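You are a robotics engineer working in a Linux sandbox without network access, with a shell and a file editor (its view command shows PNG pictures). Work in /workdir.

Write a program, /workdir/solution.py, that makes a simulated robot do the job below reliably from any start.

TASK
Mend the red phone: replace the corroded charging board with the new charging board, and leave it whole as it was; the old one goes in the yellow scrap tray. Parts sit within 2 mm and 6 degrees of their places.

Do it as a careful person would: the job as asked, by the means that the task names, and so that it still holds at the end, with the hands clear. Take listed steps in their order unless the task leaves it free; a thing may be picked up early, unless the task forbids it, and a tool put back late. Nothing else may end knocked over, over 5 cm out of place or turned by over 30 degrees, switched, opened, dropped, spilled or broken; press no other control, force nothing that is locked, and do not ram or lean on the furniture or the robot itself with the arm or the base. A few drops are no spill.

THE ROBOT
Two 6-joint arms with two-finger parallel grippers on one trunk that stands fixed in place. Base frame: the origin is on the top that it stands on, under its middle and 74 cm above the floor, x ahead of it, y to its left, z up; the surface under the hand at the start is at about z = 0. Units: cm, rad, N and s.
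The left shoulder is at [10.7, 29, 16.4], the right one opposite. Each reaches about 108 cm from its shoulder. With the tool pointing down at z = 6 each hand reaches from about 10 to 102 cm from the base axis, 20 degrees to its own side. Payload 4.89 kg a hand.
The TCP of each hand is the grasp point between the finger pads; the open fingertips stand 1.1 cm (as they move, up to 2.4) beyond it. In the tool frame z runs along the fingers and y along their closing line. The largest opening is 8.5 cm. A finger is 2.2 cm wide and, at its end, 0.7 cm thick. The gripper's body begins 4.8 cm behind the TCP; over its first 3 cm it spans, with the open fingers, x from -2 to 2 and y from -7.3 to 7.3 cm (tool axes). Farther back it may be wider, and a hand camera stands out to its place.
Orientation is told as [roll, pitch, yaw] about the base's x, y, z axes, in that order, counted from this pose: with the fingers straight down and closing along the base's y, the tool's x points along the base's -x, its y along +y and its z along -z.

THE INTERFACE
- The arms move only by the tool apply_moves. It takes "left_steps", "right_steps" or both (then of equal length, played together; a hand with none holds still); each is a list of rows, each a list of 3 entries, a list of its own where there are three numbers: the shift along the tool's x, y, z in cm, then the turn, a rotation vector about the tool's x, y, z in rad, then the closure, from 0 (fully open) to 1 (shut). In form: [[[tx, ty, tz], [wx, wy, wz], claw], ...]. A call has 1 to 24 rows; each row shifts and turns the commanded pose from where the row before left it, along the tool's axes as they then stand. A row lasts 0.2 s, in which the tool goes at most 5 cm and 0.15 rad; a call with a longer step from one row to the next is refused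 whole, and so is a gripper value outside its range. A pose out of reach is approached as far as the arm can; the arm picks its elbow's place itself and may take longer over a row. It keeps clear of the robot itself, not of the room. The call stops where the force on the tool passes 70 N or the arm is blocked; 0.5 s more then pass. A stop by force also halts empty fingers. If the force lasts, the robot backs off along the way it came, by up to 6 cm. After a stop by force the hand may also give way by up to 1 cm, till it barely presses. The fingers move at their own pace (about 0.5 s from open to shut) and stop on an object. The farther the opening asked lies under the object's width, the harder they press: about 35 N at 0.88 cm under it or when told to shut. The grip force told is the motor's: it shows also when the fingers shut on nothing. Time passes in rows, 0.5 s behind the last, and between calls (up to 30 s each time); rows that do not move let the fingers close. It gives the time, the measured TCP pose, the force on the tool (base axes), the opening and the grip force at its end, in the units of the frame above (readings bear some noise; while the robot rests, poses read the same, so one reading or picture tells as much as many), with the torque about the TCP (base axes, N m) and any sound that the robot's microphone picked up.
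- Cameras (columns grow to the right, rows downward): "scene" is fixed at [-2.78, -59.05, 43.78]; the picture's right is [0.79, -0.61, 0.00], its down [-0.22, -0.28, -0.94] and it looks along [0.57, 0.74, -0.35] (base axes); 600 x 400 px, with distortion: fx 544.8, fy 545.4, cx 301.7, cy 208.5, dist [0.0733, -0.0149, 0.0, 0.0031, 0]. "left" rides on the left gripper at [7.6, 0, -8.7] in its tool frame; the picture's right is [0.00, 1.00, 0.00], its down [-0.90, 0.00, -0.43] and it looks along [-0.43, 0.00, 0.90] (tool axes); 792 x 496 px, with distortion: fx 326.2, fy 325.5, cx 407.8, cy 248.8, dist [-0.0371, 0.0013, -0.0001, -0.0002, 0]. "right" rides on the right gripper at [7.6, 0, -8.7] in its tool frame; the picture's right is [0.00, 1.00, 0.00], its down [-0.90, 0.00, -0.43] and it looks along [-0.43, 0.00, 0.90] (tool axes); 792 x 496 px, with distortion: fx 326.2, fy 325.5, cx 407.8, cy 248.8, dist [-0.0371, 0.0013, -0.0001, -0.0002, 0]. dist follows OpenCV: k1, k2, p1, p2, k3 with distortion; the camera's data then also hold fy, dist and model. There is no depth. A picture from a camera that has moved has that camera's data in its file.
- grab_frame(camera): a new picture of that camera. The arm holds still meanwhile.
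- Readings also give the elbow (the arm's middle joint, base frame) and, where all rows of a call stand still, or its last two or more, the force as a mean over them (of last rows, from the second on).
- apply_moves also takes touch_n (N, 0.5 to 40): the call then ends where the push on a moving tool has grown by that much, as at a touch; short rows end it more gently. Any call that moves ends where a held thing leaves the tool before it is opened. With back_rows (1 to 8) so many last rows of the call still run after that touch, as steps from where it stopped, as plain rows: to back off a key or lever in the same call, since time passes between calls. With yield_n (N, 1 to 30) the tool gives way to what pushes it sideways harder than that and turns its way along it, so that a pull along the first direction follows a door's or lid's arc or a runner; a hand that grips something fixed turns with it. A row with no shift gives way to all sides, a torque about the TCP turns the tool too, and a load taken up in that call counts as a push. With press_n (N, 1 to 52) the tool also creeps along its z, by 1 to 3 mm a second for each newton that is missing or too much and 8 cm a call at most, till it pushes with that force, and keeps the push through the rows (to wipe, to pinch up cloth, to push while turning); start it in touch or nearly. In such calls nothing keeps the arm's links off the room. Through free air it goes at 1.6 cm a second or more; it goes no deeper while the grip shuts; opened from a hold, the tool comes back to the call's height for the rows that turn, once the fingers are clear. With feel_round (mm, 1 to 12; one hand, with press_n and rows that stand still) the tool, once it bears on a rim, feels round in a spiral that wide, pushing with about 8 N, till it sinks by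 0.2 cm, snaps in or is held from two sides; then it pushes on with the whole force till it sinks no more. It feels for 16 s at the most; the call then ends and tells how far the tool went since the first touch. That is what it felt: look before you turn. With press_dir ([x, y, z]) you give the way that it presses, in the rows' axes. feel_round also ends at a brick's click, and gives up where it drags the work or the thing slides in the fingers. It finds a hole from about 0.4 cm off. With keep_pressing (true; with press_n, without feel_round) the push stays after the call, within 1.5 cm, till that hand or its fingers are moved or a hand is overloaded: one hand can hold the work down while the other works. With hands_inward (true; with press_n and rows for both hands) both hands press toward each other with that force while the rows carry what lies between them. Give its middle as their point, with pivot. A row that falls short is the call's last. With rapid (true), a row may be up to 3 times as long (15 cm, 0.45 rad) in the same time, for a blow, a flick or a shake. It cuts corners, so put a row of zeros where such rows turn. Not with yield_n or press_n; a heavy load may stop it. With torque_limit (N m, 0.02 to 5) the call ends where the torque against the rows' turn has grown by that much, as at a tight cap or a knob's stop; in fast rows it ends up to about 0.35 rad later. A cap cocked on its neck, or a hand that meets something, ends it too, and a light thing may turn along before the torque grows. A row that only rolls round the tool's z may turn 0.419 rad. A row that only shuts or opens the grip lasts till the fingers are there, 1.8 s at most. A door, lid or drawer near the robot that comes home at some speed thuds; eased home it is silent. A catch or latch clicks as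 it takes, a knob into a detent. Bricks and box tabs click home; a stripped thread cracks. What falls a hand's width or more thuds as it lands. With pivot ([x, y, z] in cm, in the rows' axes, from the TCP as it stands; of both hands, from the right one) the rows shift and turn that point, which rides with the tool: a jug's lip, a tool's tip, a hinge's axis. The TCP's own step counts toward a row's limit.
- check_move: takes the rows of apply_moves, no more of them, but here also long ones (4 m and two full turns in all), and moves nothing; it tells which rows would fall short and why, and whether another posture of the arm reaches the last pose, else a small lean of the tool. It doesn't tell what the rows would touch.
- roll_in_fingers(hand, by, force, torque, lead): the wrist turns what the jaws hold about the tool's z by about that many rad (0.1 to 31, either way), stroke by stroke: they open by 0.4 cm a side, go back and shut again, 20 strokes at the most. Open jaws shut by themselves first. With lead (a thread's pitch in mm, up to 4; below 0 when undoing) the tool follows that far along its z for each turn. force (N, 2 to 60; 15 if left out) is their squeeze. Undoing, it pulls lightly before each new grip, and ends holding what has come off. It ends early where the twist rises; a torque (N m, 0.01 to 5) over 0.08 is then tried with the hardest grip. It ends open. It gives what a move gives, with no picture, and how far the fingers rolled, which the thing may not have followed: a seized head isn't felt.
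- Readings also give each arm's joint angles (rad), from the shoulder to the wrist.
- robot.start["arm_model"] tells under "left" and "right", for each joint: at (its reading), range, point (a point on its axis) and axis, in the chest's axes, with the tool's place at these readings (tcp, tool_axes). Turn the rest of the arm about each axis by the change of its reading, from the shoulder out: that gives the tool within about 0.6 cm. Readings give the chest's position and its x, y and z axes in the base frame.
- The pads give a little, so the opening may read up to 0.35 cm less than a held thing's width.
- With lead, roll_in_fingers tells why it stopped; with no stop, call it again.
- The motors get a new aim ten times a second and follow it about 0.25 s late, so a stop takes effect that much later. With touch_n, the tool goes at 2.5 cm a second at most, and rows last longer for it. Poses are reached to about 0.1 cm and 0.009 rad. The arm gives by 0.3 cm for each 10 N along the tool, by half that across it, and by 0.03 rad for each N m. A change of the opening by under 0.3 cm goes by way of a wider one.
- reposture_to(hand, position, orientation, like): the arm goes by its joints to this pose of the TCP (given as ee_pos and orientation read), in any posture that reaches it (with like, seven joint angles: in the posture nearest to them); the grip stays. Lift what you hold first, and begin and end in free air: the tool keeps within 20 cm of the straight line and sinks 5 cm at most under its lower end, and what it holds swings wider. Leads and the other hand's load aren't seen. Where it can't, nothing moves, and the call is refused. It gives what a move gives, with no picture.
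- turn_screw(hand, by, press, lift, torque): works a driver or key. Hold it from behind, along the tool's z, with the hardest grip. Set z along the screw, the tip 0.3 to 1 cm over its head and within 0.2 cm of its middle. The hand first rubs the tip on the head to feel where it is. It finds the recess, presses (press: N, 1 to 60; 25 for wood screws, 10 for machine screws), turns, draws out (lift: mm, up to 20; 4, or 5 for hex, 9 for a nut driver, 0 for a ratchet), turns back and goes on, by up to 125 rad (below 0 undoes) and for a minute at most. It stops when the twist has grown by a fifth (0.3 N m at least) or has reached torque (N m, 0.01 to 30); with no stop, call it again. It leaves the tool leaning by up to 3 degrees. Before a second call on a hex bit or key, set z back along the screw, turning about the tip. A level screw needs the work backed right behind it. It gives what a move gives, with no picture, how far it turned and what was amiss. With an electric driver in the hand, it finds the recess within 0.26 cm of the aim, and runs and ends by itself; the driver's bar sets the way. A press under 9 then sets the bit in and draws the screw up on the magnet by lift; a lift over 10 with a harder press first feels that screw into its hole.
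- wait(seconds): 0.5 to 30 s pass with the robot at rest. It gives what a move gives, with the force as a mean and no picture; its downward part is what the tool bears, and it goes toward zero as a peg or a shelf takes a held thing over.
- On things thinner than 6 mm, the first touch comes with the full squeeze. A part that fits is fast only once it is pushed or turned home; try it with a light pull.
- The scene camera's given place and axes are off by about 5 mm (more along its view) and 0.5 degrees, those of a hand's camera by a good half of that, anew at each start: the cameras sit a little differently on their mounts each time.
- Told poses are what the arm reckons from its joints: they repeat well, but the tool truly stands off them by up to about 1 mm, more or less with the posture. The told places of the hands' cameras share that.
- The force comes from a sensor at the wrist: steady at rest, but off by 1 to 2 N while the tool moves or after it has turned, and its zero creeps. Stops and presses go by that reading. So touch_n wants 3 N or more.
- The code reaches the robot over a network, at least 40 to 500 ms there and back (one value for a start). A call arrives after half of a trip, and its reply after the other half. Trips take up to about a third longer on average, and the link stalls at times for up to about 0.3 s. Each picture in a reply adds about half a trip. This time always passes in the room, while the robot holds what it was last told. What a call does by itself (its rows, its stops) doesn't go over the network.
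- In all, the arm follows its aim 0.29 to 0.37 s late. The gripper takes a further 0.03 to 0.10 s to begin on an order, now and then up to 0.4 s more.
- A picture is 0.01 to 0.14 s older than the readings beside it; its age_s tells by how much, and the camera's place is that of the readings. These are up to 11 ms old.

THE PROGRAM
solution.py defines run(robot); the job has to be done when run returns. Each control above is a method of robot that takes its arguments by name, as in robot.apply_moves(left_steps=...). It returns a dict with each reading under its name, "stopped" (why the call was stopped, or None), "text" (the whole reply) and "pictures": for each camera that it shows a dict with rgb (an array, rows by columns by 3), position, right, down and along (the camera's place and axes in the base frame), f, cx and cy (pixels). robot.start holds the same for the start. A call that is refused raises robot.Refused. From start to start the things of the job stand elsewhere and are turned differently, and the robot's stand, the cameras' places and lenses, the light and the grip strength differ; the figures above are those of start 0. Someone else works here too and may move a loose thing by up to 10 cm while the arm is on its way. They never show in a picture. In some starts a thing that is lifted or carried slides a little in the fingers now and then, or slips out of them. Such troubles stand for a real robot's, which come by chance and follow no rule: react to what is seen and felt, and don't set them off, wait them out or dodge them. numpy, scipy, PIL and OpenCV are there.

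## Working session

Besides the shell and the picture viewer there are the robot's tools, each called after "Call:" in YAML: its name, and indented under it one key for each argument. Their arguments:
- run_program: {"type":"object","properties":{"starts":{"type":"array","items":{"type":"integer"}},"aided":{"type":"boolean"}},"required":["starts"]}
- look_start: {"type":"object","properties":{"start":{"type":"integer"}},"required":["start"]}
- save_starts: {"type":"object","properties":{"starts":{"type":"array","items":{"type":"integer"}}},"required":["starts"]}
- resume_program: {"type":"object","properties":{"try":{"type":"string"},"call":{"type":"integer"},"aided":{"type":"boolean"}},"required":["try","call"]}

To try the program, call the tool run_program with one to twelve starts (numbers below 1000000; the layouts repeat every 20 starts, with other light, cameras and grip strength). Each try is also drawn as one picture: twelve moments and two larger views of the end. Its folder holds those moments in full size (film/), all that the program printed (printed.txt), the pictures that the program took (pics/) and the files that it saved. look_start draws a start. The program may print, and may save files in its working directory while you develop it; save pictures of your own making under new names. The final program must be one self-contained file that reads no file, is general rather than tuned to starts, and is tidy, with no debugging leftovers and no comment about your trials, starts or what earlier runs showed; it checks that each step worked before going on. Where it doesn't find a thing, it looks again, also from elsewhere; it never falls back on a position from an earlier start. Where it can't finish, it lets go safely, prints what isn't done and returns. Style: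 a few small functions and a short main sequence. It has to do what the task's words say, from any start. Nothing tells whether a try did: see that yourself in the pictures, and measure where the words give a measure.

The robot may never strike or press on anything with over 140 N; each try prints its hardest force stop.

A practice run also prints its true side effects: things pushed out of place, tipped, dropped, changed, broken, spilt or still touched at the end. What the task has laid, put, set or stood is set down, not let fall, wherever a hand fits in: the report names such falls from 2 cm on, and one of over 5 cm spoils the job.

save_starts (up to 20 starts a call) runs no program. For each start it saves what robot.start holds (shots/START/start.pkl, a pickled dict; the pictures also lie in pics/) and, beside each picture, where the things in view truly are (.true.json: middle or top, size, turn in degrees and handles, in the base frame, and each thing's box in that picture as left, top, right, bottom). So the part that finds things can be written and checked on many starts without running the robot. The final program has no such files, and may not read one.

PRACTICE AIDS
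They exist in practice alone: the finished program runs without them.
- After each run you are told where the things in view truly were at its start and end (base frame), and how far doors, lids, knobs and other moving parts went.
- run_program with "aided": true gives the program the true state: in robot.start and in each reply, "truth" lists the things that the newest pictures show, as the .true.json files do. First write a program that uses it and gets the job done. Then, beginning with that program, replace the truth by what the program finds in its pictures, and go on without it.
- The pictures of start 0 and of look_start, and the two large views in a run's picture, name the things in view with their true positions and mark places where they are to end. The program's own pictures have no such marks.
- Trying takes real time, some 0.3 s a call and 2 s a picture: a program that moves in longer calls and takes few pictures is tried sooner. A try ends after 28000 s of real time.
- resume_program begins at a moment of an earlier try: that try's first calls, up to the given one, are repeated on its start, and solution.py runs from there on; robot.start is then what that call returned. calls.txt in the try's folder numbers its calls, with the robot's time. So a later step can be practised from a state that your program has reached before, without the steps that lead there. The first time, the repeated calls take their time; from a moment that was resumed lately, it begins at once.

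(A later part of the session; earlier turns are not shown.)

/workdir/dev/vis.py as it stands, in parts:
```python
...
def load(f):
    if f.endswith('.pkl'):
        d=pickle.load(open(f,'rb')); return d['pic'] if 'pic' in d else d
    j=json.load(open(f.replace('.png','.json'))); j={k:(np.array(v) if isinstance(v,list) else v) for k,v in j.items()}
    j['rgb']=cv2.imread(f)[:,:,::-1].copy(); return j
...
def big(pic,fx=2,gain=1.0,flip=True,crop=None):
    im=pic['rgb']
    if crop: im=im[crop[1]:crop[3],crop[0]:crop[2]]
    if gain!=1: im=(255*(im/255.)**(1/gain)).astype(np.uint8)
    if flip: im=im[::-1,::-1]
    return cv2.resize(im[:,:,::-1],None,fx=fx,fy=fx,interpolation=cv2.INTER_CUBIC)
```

View /workdir/dev/o2.png

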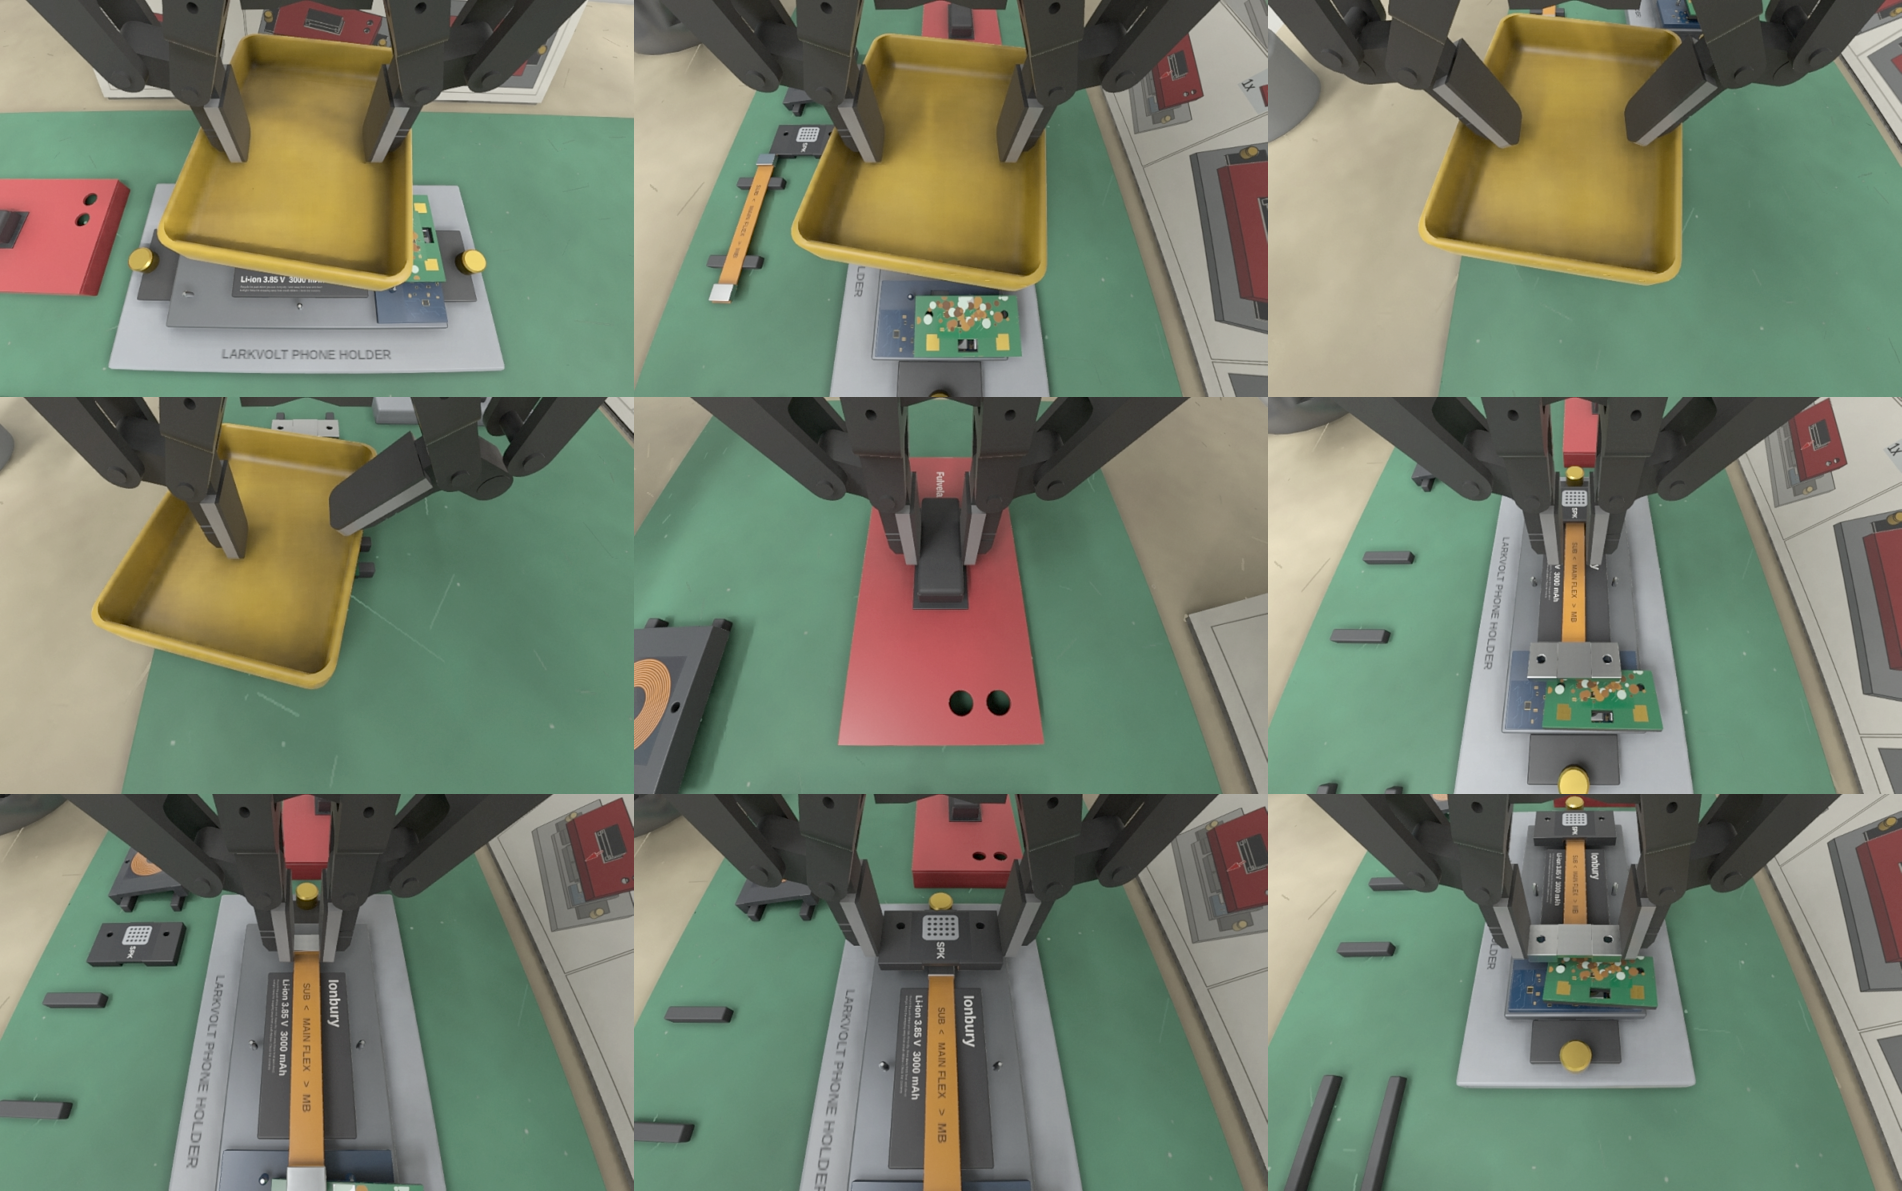

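```bash
cd /workdir; ls; ls dev; cat dev/lib.py; cat dev/vis.py; cat dev/ba.py; cat dev/ba1.py
```

```text
dev
pics
runs
shots
solution.py
start0
ba.py
ba1.py
e1.py
e2.py
e3.py
e4.py
e5.py
e6.py
e7.py
e8.py
leaf0.png
leaf1.png
leaf2.png
leaf3.png
leaf4.png
leaf5.png
lib.py
new0.png
new1.png
o.png
o2.png
scenes0.png
scenes1.png
top0.png
top1.png
top2.png
vis.py
import numpy as np, cv2, pickle, json
from scipy.spatial.transform import Rotation as Rot
R0 = np.diag([-1.0, 1.0, -1.0])
def rot(roll=0, pitch=0, yaw=0):
    return Rot.from_euler('xyz', [roll, pitch, yaw]).as_matrix() @ R0
class Arm:
    def __init__(s, robot, side):
        s.robot, s.side, s.claw = robot, side, 0.0
        s.last = robot.start
    def pose(s):
        return np.array(s.last[s.side+'_ee_pos']), rot(*s.last[s.side+'_orientation'])
    def gap(s): return s.last[s.side+'_finger_gap']
    def force(s): return np.array(s.last[s.side+'_wrist_force'])
    def rows(s, rows, **kw):
        s.last = s.robot.apply_moves(**{s.side+'_steps': rows}, **kw)
        return s.last
    def go(s, p, R=None, claw=None, step=3.0, turn=0.12, **kw):
        p0, Ra = s.pose()
        if R is None: R = Ra
        if claw is not None: s.claw = claw
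        p = np.array(p, float)
        w = Rot.from_matrix(Ra.T @ R).as_rotvec()
        n = int(max(1, np.ceil(np.linalg.norm(p-p0)/step), np.ceil(np.linalg.norm(w)/turn)))
        rows = []
        for i in range(n):
            Ri = Ra @ Rot.from_rotvec(w*i/n).as_matrix()
            rows.append([(Ri.T @ (p-p0)/n).tolist(), (w/n).tolist(), s.claw])
        for i in range(0, n, 24):
            r = s.rows(rows[i:i+24], **kw)
            if r['stopped']: break
        return r
    def grip(s, claw):
        s.claw = claw
        return s.rows([[[0,0,0],[0,0,0],claw]])
    def shot(s, name):
        r = s.robot.grab_frame(camera=s.side)
        pic = r['pictures'][s.side]
        pickle.dump({'pic':pic,'read':{k:v for k,v in r.items() if k!='pictures'},'last':{k:v for k,v in s.last.items() if k!='pictures'}}, open(name+'.pkl','wb'))
        return pic
    def say(s, tag):
        l=s.last; d=s.side
        print(tag, 't',l['t'], l[d+'_ee_pos'], l[d+'_orientation'], 'F',l[d+'_wrist_force'], 'T',l[d+'_ft_torque'], 'gap',l[d+'_finger_gap'], 'gf',l[d+'_gripper_force'], 'stop:',l['stopped'], {k:v for k,v in l.items() if 'sound' in k or 'heard' in k})
CAM = np.array([7.6,0,-8.7])
def truth(r):
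    return {t['name']:t for t in r.get('truth',[])}
def tip(gap): return 1.1+np.sqrt(5.749**2-(3.7-(8.5-gap)/2)**2)-4.4
def claw_for(gap): return float(np.clip(1-gap/8.5,0,1))
def fine(a,p,R,n=3,tol=0.025):
    for i in range(n):
        q,Rq=a.pose()
        if np.linalg.norm(q-p)<tol and np.linalg.norm(Rot.from_matrix(Rq.T@R).as_rotvec())<0.003: break
        a.go(p,R,step=1); a.say('  fine')
def views(a, c, tag, z=3.3):
    k=0
    for yaw in (0,np.pi/2):
        R=rot(0,0,yaw)
        cam=np.array([c[0],c[1],z+15.5]) - np.array([np.cos(yaw),np.sin(yaw),0])*(3 if k==0 else 6)
        a.go(cam-R@CAM,R); a.shot(f'{tag}{k}'); k+=1
import numpy as np, cv2, pickle, json
def load(f):
    if f.endswith('.pkl'):
        d=pickle.load(open(f,'rb')); return d['pic'] if 'pic' in d else d
    j=json.load(open(f.replace('.png','.json'))); j={k:(np.array(v) if isinstance(v,list) else v) for k,v in j.items()}
    j['rgb']=cv2.imread(f)[:,:,::-1].copy(); return j
def project(pic,P):
    d=np.asarray(P,float)-pic['position']
    z=d@pic['along']; x=d@pic['right']/z; y=d@pic['down']/z
    k1,k2,p1,p2,k3=pic['dist']; r=x*x+y*y; g=1+r*(k1+r*(k2+r*k3))
    u=x*g+2*p1*x*y+p2*(r+2*x*x); v=y*g+p1*(r+2*y*y)+2*p2*x*y
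    return np.stack([pic['f']*u+pic['cx'],pic['fy']*v+pic['cy']],-1)
def ray(pic,uv):
    K=np.array([[pic['f'],0,pic['cx']],[0,pic['fy'],pic['cy']],[0,0,1]])
    n=cv2.undistortPoints(np.array(uv,float).reshape(-1,1,2),K,np.array(pic['dist'],float)).reshape(-1,2)
    return n[:,:1]*pic['right']+n[:,1:]*pic['down']+pic['along']
def onz(pic,uv,z):
    d=ray(pic,uv); return pic['position']+d*((z-pic['position'][2])/d[:,2:])
def ortho(pic,c,z,hx,hy,s=60,grid=True,gain=1.0):
    # up = +x, right = -y
    xs=c[0]+hx-(np.arange(int(2*hx*s))+.5)/s; ys=c[1]+hy-(np.arange(int(2*hy*s))+.5)/s
    X,Y=np.meshgrid(xs,ys,indexing='ij'); uv=project(pic,np.stack([X,Y,np.full_like(X,z)],-1)).astype(np.float32)
    im=cv2.remap(pic['rgb'],uv[...,0],uv[...,1],cv2.INTER_CUBIC)
    if gain!=1: im=(255*(im/255.)**(1/gain)).astype(np.uint8)
    im=np.ascontiguousarray(im[:,:,::-1])
    if grid:
        for i in range(-int(hx),int(hx)+1):
            r=int((hx-i)*s); cv2.line(im,(0,r),(12,r),(0,255,255),1); cv2.putText(im,str(i),(14,r+4),0,.4,(0,255,255))
            for j in range(-int(hy),int(hy)+1):
                q=int((hy-j)*s); cv2.line(im,(q-2,r),(q+2,r),(0,255,255),1); cv2.line(im,(q,r-2),(q,r+2),(0,255,255),1)
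        for j in range(-int(hy),int(hy)+1):
            q=int((hy-j)*s); cv2.line(im,(q,0),(q,12),(0,255,255),1); cv2.putText(im,str(j),(q-5,24),0,.4,(0,255,255))
    return im
def big(pic,fx=2,gain=1.0,flip=True,crop=None):
    im=pic['rgb']
    if crop: im=im[crop[1]:crop[3],crop[0]:crop[2]]
    if gain!=1: im=(255*(im/255.)**(1/gain)).astype(np.uint8)
    if flip: im=im[::-1,::-1]
    return cv2.resize(im[:,:,::-1],None,fx=fx,fy=fx,interpolation=cv2.INTER_CUBIC)
import sys; sys.path.insert(0,'dev')
from vis import *
from scipy.spatial.transform import Rotation as Rot
from scipy.optimize import least_squares
def rect(hx,hy,z,cx=0,cy=0,sides='nsew',inset=0.12):
    P=[];T=[]
    n=lambda h:np.linspace(-1,1,12 if h>1.2 else 5)*(h-inset)
    for s in sides:
        if s in 'ns':
            for t in n(round(hy,1)*0+hy): P.append([cx+(hx if s=='n' else -hx),cy+t,z]);T.append([0,1,0])
        else:
            for t in n(hx): P.append([cx+t,cy+(hy if s=='w' else -hy),z]);T.append([1,0,0])
    return np.array(P),np.array(T,float)
def ring(r,z,cx=0,cy=0,n=16):
    a=np.arange(n)*2*np.pi/n
    return np.c_[cx+r*np.cos(a),cy+r*np.sin(a),np.full(n,z)],np.c_[-np.sin(a),np.cos(a),0*a]
def cat(*a): return np.vstack([x[0] for x in a]),np.vstack([x[1] for x in a])
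def corr(pic,c):
    A=np.c_[pic['right'],pic['down'],pic['along']]
    B=A@Rot.from_rotvec(c[3:]).as_matrix()
    q=dict(pic); q['position']=pic['position']+A@c[:3]; q['right'],q['down'],q['along']=B.T
    return q
def measure(pic,P,T,reach):
    uv=project(pic,P); t=project(pic,P+0.02*T)-uv; t/=np.linalg.norm(t,axis=1)[:,None]; n=t[:,::-1]*[1,-1]
    s=np.arange(-reach-1,reach+1.01,0.25)
    g=uv[:,None,None]+s[None,:,None,None]*n[:,None,None]+np.array([-1.5,-.5,.5,1.5])[None,None,:,None]*t[:,None,None]
    g=g.reshape(len(P),-1,2).astype(np.float32)
    im=cv2.GaussianBlur(pic['rgb'].astype(np.float32),(0,0),0.7)
    v=cv2.remap(im,g[...,0],g[...,1],cv2.INTER_CUBIC).reshape(len(P),len(s),4,3).mean(2)
    d=np.linalg.norm(v[:,4:]-v[:,:-4],axis=2); s=s[2:-2]
    pk=(d[:,1:-1]>=d[:,:-2])&(d[:,1:-1]>d[:,2:])
    sc=pk*d[:,1:-1]*np.exp(-0.5*(s[1:-1]/(reach*0.6))**2)
    k=sc.argmax(1)+1; i=np.arange(len(P))
    a,b,c=d[i,k-1],d[i,k],d[i,k+1]
    off=s[k]+0.25*0.5*(a-c)/np.minimum(a-2*b+c,-1e-6)
    w=np.clip((b-3)/12,0,1)*(sc.max(1)>0)
    w*=(uv[:,0]>4)&(uv[:,0]<788)&(uv[:,1]>4)&(uv[:,1]<470)
    return uv+np.clip(off,-reach,reach)[:,None]*n,n,w
def vismask(d,P):
    r=d['read']; R=Rot.from_euler('xyz',r['right_orientation']).as_matrix()@np.diag([-1.,1,-1]); p=np.array(r['right_ee_pos']); g=r['right_finger_gap']
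    y=(P-p)@R[:,1]; tip=np.sqrt(5.749**2-(3.7-(8.5-g)/2)**2)-3.3
    vt=project(d['pic'],p+R@[1.1,0,tip])[1]
    return (abs(y)<g/2+0.1)|(project(d['pic'],P)[:,1]<vt-12)
def solve(sets,par,free,reaches=(6,4,3,2,2),cam=None,fitcam=True,prior=0.5):
    cam=np.zeros(6) if cam is None else cam
    ds=[(pickle.load(open('runs/'+f+'.pkl','rb')),m) for f,m in sets]
    x0=np.r_[cam,[par[k] for k in free]]; x=x0.copy()
    def un(x):
        p=dict(par); p.update(zip(free,x[6:])); return (x[:6] if fitcam else cam),p
    for reach in reaches:
        c,p=un(x); obs=[]
        for d,m in ds:
            P,T=m(p); P=P+[p['X'],p['Y'],0]; uv,n,w=measure(corr(d['pic'],c),P,T,reach); obs.append((uv,n,w*vismask(d,P)))
        def f(x):
            c,p=un(x); r=[]
            for (d,m),(uv,n,w) in zip(ds,obs):
                r.append(w*((project(corr(d['pic'],c),m(p)[0]+[p['X'],p['Y'],0])-uv)*n).sum(1))
            return np.concatenate(r+[(x-x0)*prior])
        res=least_squares(f,x,loss='cauchy',f_scale=max(0.4,reach/5),max_nfev=12); x=res.x
    c,p=un(x)
    print('cam',c.round(4).tolist(),'median res',np.median(abs(res.fun[res.fun!=0])).round(3))
    print({k:round(float(p[k]),3) for k in free})
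    return c,p,ds
def draw(d,m,c,p,fx=3,crop=(200,0,620,496)):
    im=big(d['pic'],fx,1.5,False); P=m(p)[0]+[p['X'],p['Y'],0]
    for (u,v),ok in zip(project(corr(d['pic'],c),P),vismask(d,P)):
        if ok: cv2.circle(im,(int((u+.5)*fx),int((v+.5)*fx)),1,(255,0,255),-1)
    return im[crop[1]*fx:crop[3]*fx,crop[0]*fx:crop[2]*fx][::-1,::-1]
from ba import *
par=dict(X=38.8,Y=13.5, coil_z=3.8,coil_y=0.4,coil_hx=2.85,coil_hy=3.5,r_out=2.03,r_in=0.8,
 spk_z=3.9,spk_y=6.05,spk_hx=2.8,spk_hy=1.55,gr_y=6.6,gr_hx=0.87,gr_hy=0.75,
 cov_z=3.9,cov_y=-4.75,cov_hx=2.2,cov_hy=0.9,cov_hole=1.6,cov_r=0.2,
 sh_z=4.4,sh_hx=3.9,sh_hy=8.1,sh_y=0,l1=2.3,l2=0.8,ly=-6.6,lr=0.45)
coil=lambda p:cat(rect(p['coil_hx'],p['coil_hy'],p['coil_z'],0,p['coil_y']),ring(p['r_out'],p['coil_z'],0,p['coil_y'],32),ring(p['r_in'],p['coil_z'],0,p['coil_y']))
spk=lambda p:cat(rect(p['spk_hx'],p['spk_hy'],p['spk_z'],0,p['spk_y']),rect(p['gr_hx'],p['gr_hy'],p['spk_z'],0,p['gr_y'],inset=0.3))
cov=lambda p:cat(rect(p['cov_hx'],p['cov_hy'],p['cov_z'],0,p['cov_y']),*[ring(p['cov_r'],p['cov_z'],s*p['cov_hole'],p['cov_y'],8) for s in (1,-1)])
shell=lambda p:cat(rect(p['sh_hx'],p['sh_hy'],p['sh_z'],0,p['sh_y']),*[ring(p['lr'],p['sh_z'],p[k],p['ly'],8) for k in ('l1','l2')])
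al=lambda p:cat(coil(p),spk(p),cov(p)); sc=lambda p:cat(spk(p),cov(p))
if __name__=='__main__':
    sets=[(f'004_start0/in{k}',al) for k in range(3)]+[('005_start0/coil_pre',al),('005_start0/a0',sc),('005_start0/a1',sc),('005_start0/cover_pre',cov),('005_start0/spk_pre',spk),('005_start0/b0',spk),('005_start0/b1',spk)]
    free=[k for k in par if k not in('coil_y','coil_z') and not k.startswith(('sh','l'))]
    c,p,ds=solve(sets,par,free)
    cv2.imwrite('dev/o.png',np.hstack([draw(*ds[i],c,p,2) for i in (1,3)]))
    sets=[(f'003_start0/top{k}',shell) for k in range(3)]+[('004_start0/pre',shell),('004_start0/gripped',shell)]
    c,p,ds=solve(sets,p,[k for k in par if k.startswith(('sh','l'))],cam=c,fitcam=False)
    cv2.imwrite('dev/o2.png',np.hstack([draw(*ds[i],c,p,2) for i in (2,3)]))
    pickle.dump((c,p),open('dev/ba1.pkl','wb'))
```

View /workdir/start0/pics/000_scene.png

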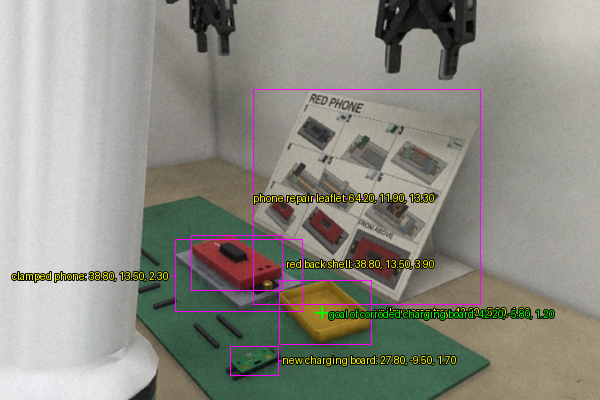

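View /workdir/start0/pics/000_right.png

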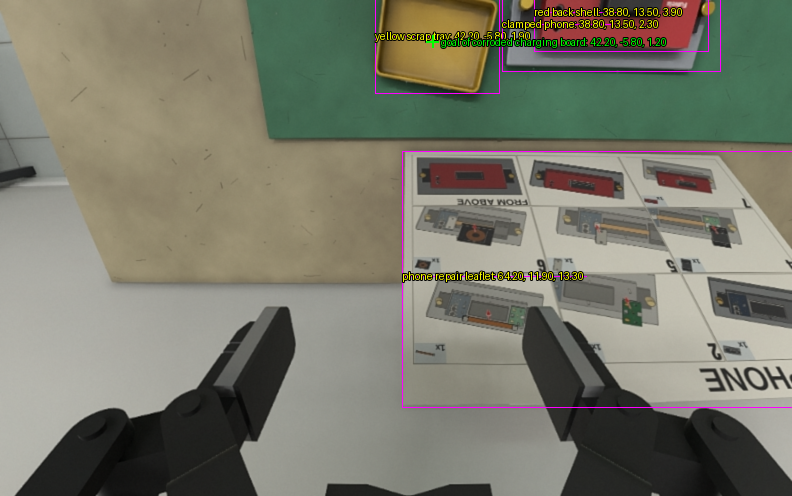

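```bash
cd /workdir; sed -i "s/r=d\['read'\]; R=/r=d['last']; R=/" dev/ba.py; python - <<'E'
import pickle
for f in ['003_start0/top0','004_start0/in0','005_start0/a0','006_start0/d0','007_start0/p_up']:
    try:
        d=pickle.load(open('runs/'+f+'.pkl','rb')); print(f,d.keys())
    except Exception as e: print(f,e)
E
ls runs/*/ | head -150; time python dev/ba1.py
```

```text
003_start0/top0 dict_keys(['pic', 'read', 'last'])
004_start0/in0 dict_keys(['pic', 'read', 'last'])
005_start0/a0 dict_keys(['pic', 'read', 'last'])
006_start0/d0 dict_keys(['pic', 'read', 'last'])
007_start0/p_up dict_keys(['pic', 'read', 'last'])
runs/002_start1/:
pics

runs/003_start0/:
calls.txt
film
film.png
leaf0.pkl
leaf1.pkl
leaf2.pkl
leaf3.pkl
leaf4.pkl
leaf5.pkl
new0.pkl
new1.pkl
pics
printed.txt
solution.py
top0.pkl
top1.pkl
top2.pkl

runs/004_start0/:
calls.txt
film
film.png
gripped.pkl
in0.pkl
in1.pkl
in2.pkl
lifted.pkl
pics
pre.pkl
printed.txt
solution.py

runs/005_start0/:
a0.pkl
a1.pkl
b0.pkl
b1.pkl
c0.pkl
c1.pkl
calls.txt
coil_grip.pkl
coil_left.pkl
coil_pre.pkl
coil_set.pkl
coil_up.pkl
cover_grip.pkl
cover_left.pkl
cover_pre.pkl
cover_set.pkl
cover_up.pkl
film
film.png
pics
printed.txt
solution.py
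spk_grip.pkl
spk_left.pkl
spk_pre.pkl
spk_set.pkl
spk_up.pkl

runs/006_start0/:
calls.txt
d0.pkl
d1.pkl
e0.pkl
e1.pkl
film
film.png
flex_grip.pkl
flex_left.pkl
flex_pre.pkl
flex_set.pkl
flex_up.pkl
old_grip.pkl
old_left.pkl
old_pre.pkl
old_set.pkl
old_up.pkl
pics
printed.txt
s0.pkl
s1.pkl
solution.py
t0.pkl
t1.pkl
u0.pkl
u1.pkl

runs/007_start0/:
calls.txt
f_grip.pkl
f_up.pkl
film
film.png
p_grip.pkl
p_up.pkl
p_up2.pkl
pics
printed.txt
solution.py

runs/008_start0/:
calls.txt
film
film.png
fleft.pkl
fopen.pkl
fset.pkl
o_grip.pkl
o_pre.pkl
o_up.pkl
oabove.pkl
pics
printed.txt
solution.py

runs/009_start0/:
c_grip.pkl
c_over.pkl
calls.txt
e0.pkl
e1.pkl
f_grip.pkl
f_over.pkl
film
film.png
h_grip.pkl
h_over.pkl
n_above.pkl
n_grip.pkl
n_over.pkl
n_pre.pkl
pics
printed.txt
s_grip.pkl
s_over.pkl
solution.py

runs/010_start0/:
calls.txt
film
film.png
pics
printed.txt
solution.py
cam [0.0171, -0.1341, 0.2161, -0.0013, -0.0031, -0.0002] median res 0.217
{'X': 38.858, 'Y': 13.34, 'coil_hx': 2.839, 'coil_hy': 3.499, 'r_out': 1.993, 'r_in': 0.787, 'spk_z': 3.88, 'spk_y': 6.046, 'spk_hx': 2.791, 'spk_hy': 1.552, 'gr_y': 6.523, 'gr_hx': 0.853, 'gr_hy': 0.739, 'cov_z': 3.88, 'cov_y': -4.701, 'cov_hx': 2.195, 'cov_hy': 0.903, 'cov_hole': 1.598, 'cov_r': 0.205}
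cam [0.0171, -0.1341, 0.2161, -0.0013, -0.0031, -0.0002] median res 0.255
{'sh_z': 4.158, 'sh_hx': 3.89, 'sh_hy': 8.068, 'sh_y': -0.003, 'l1': 2.333, 'l2': 0.837, 'ly': -6.578, 'lr': 0.484}
real	0m6.986s
user	0m8.036s
sys	0m0.310s
```

View /workdir/dev/o.png

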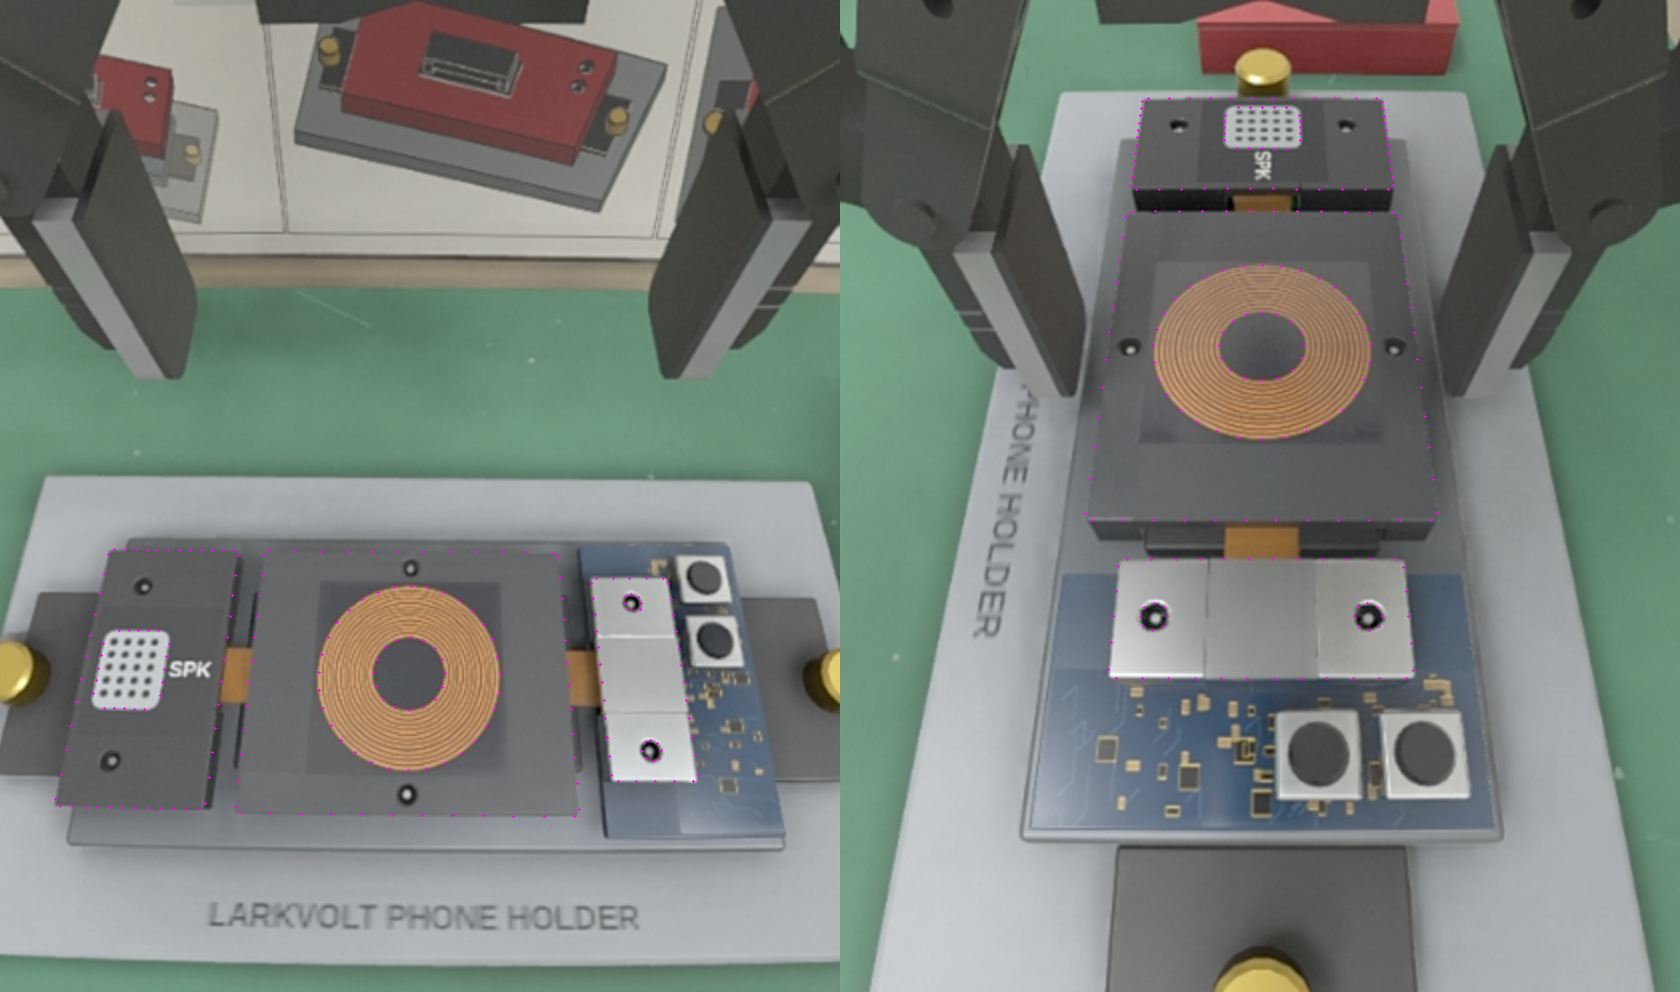

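View /workdir/dev/o2.png

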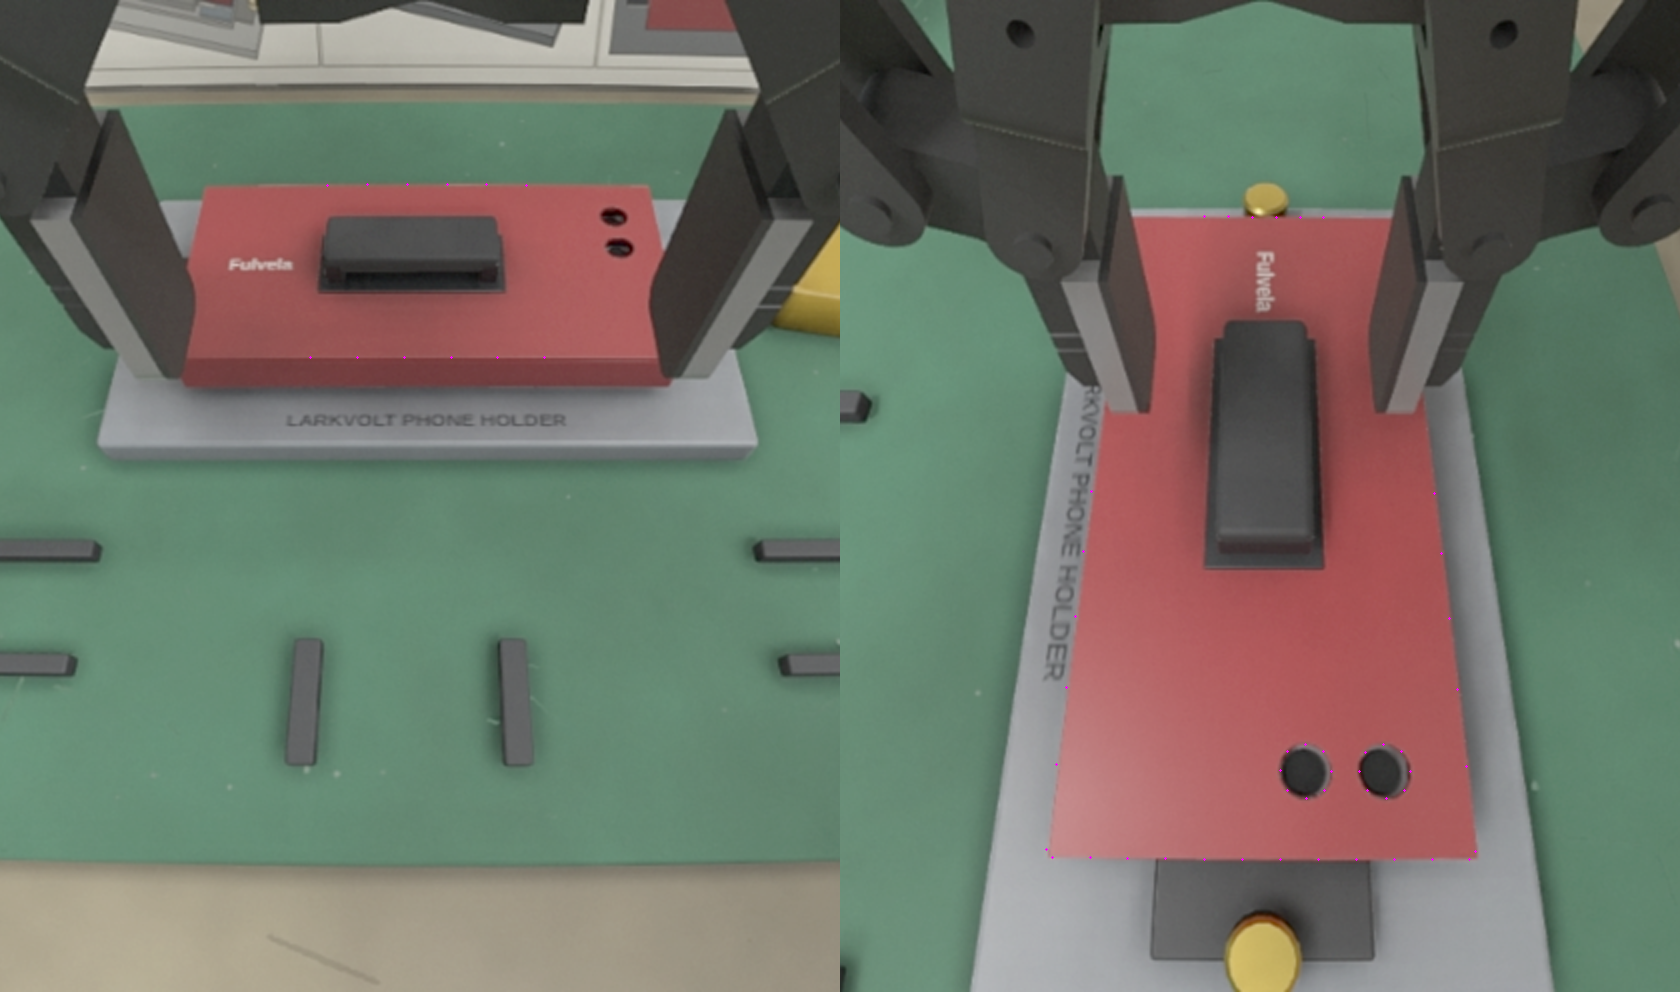

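```bash
cd /workdir; cat > dev/v1.py <<'E'
from ba import *
c,p=pickle.load(open('dev/ba1.pkl','rb'))
def L(f): return pickle.load(open('runs/'+f+'.pkl','rb'))
fs=['006_start0/flex_pre','007_start0/p_grip','008_start0/o_pre','008_start0/o_up']
ims=[big(L(f)['pic'],2,1.5,True,(200,0,620,496)) for f in fs]
cv2.imwrite('dev/o.png',np.hstack(ims[:2])); cv2.imwrite('dev/o2.png',np.hstack(ims[2:]))
E
python dev/v1.py
```

```text
(no output)
```

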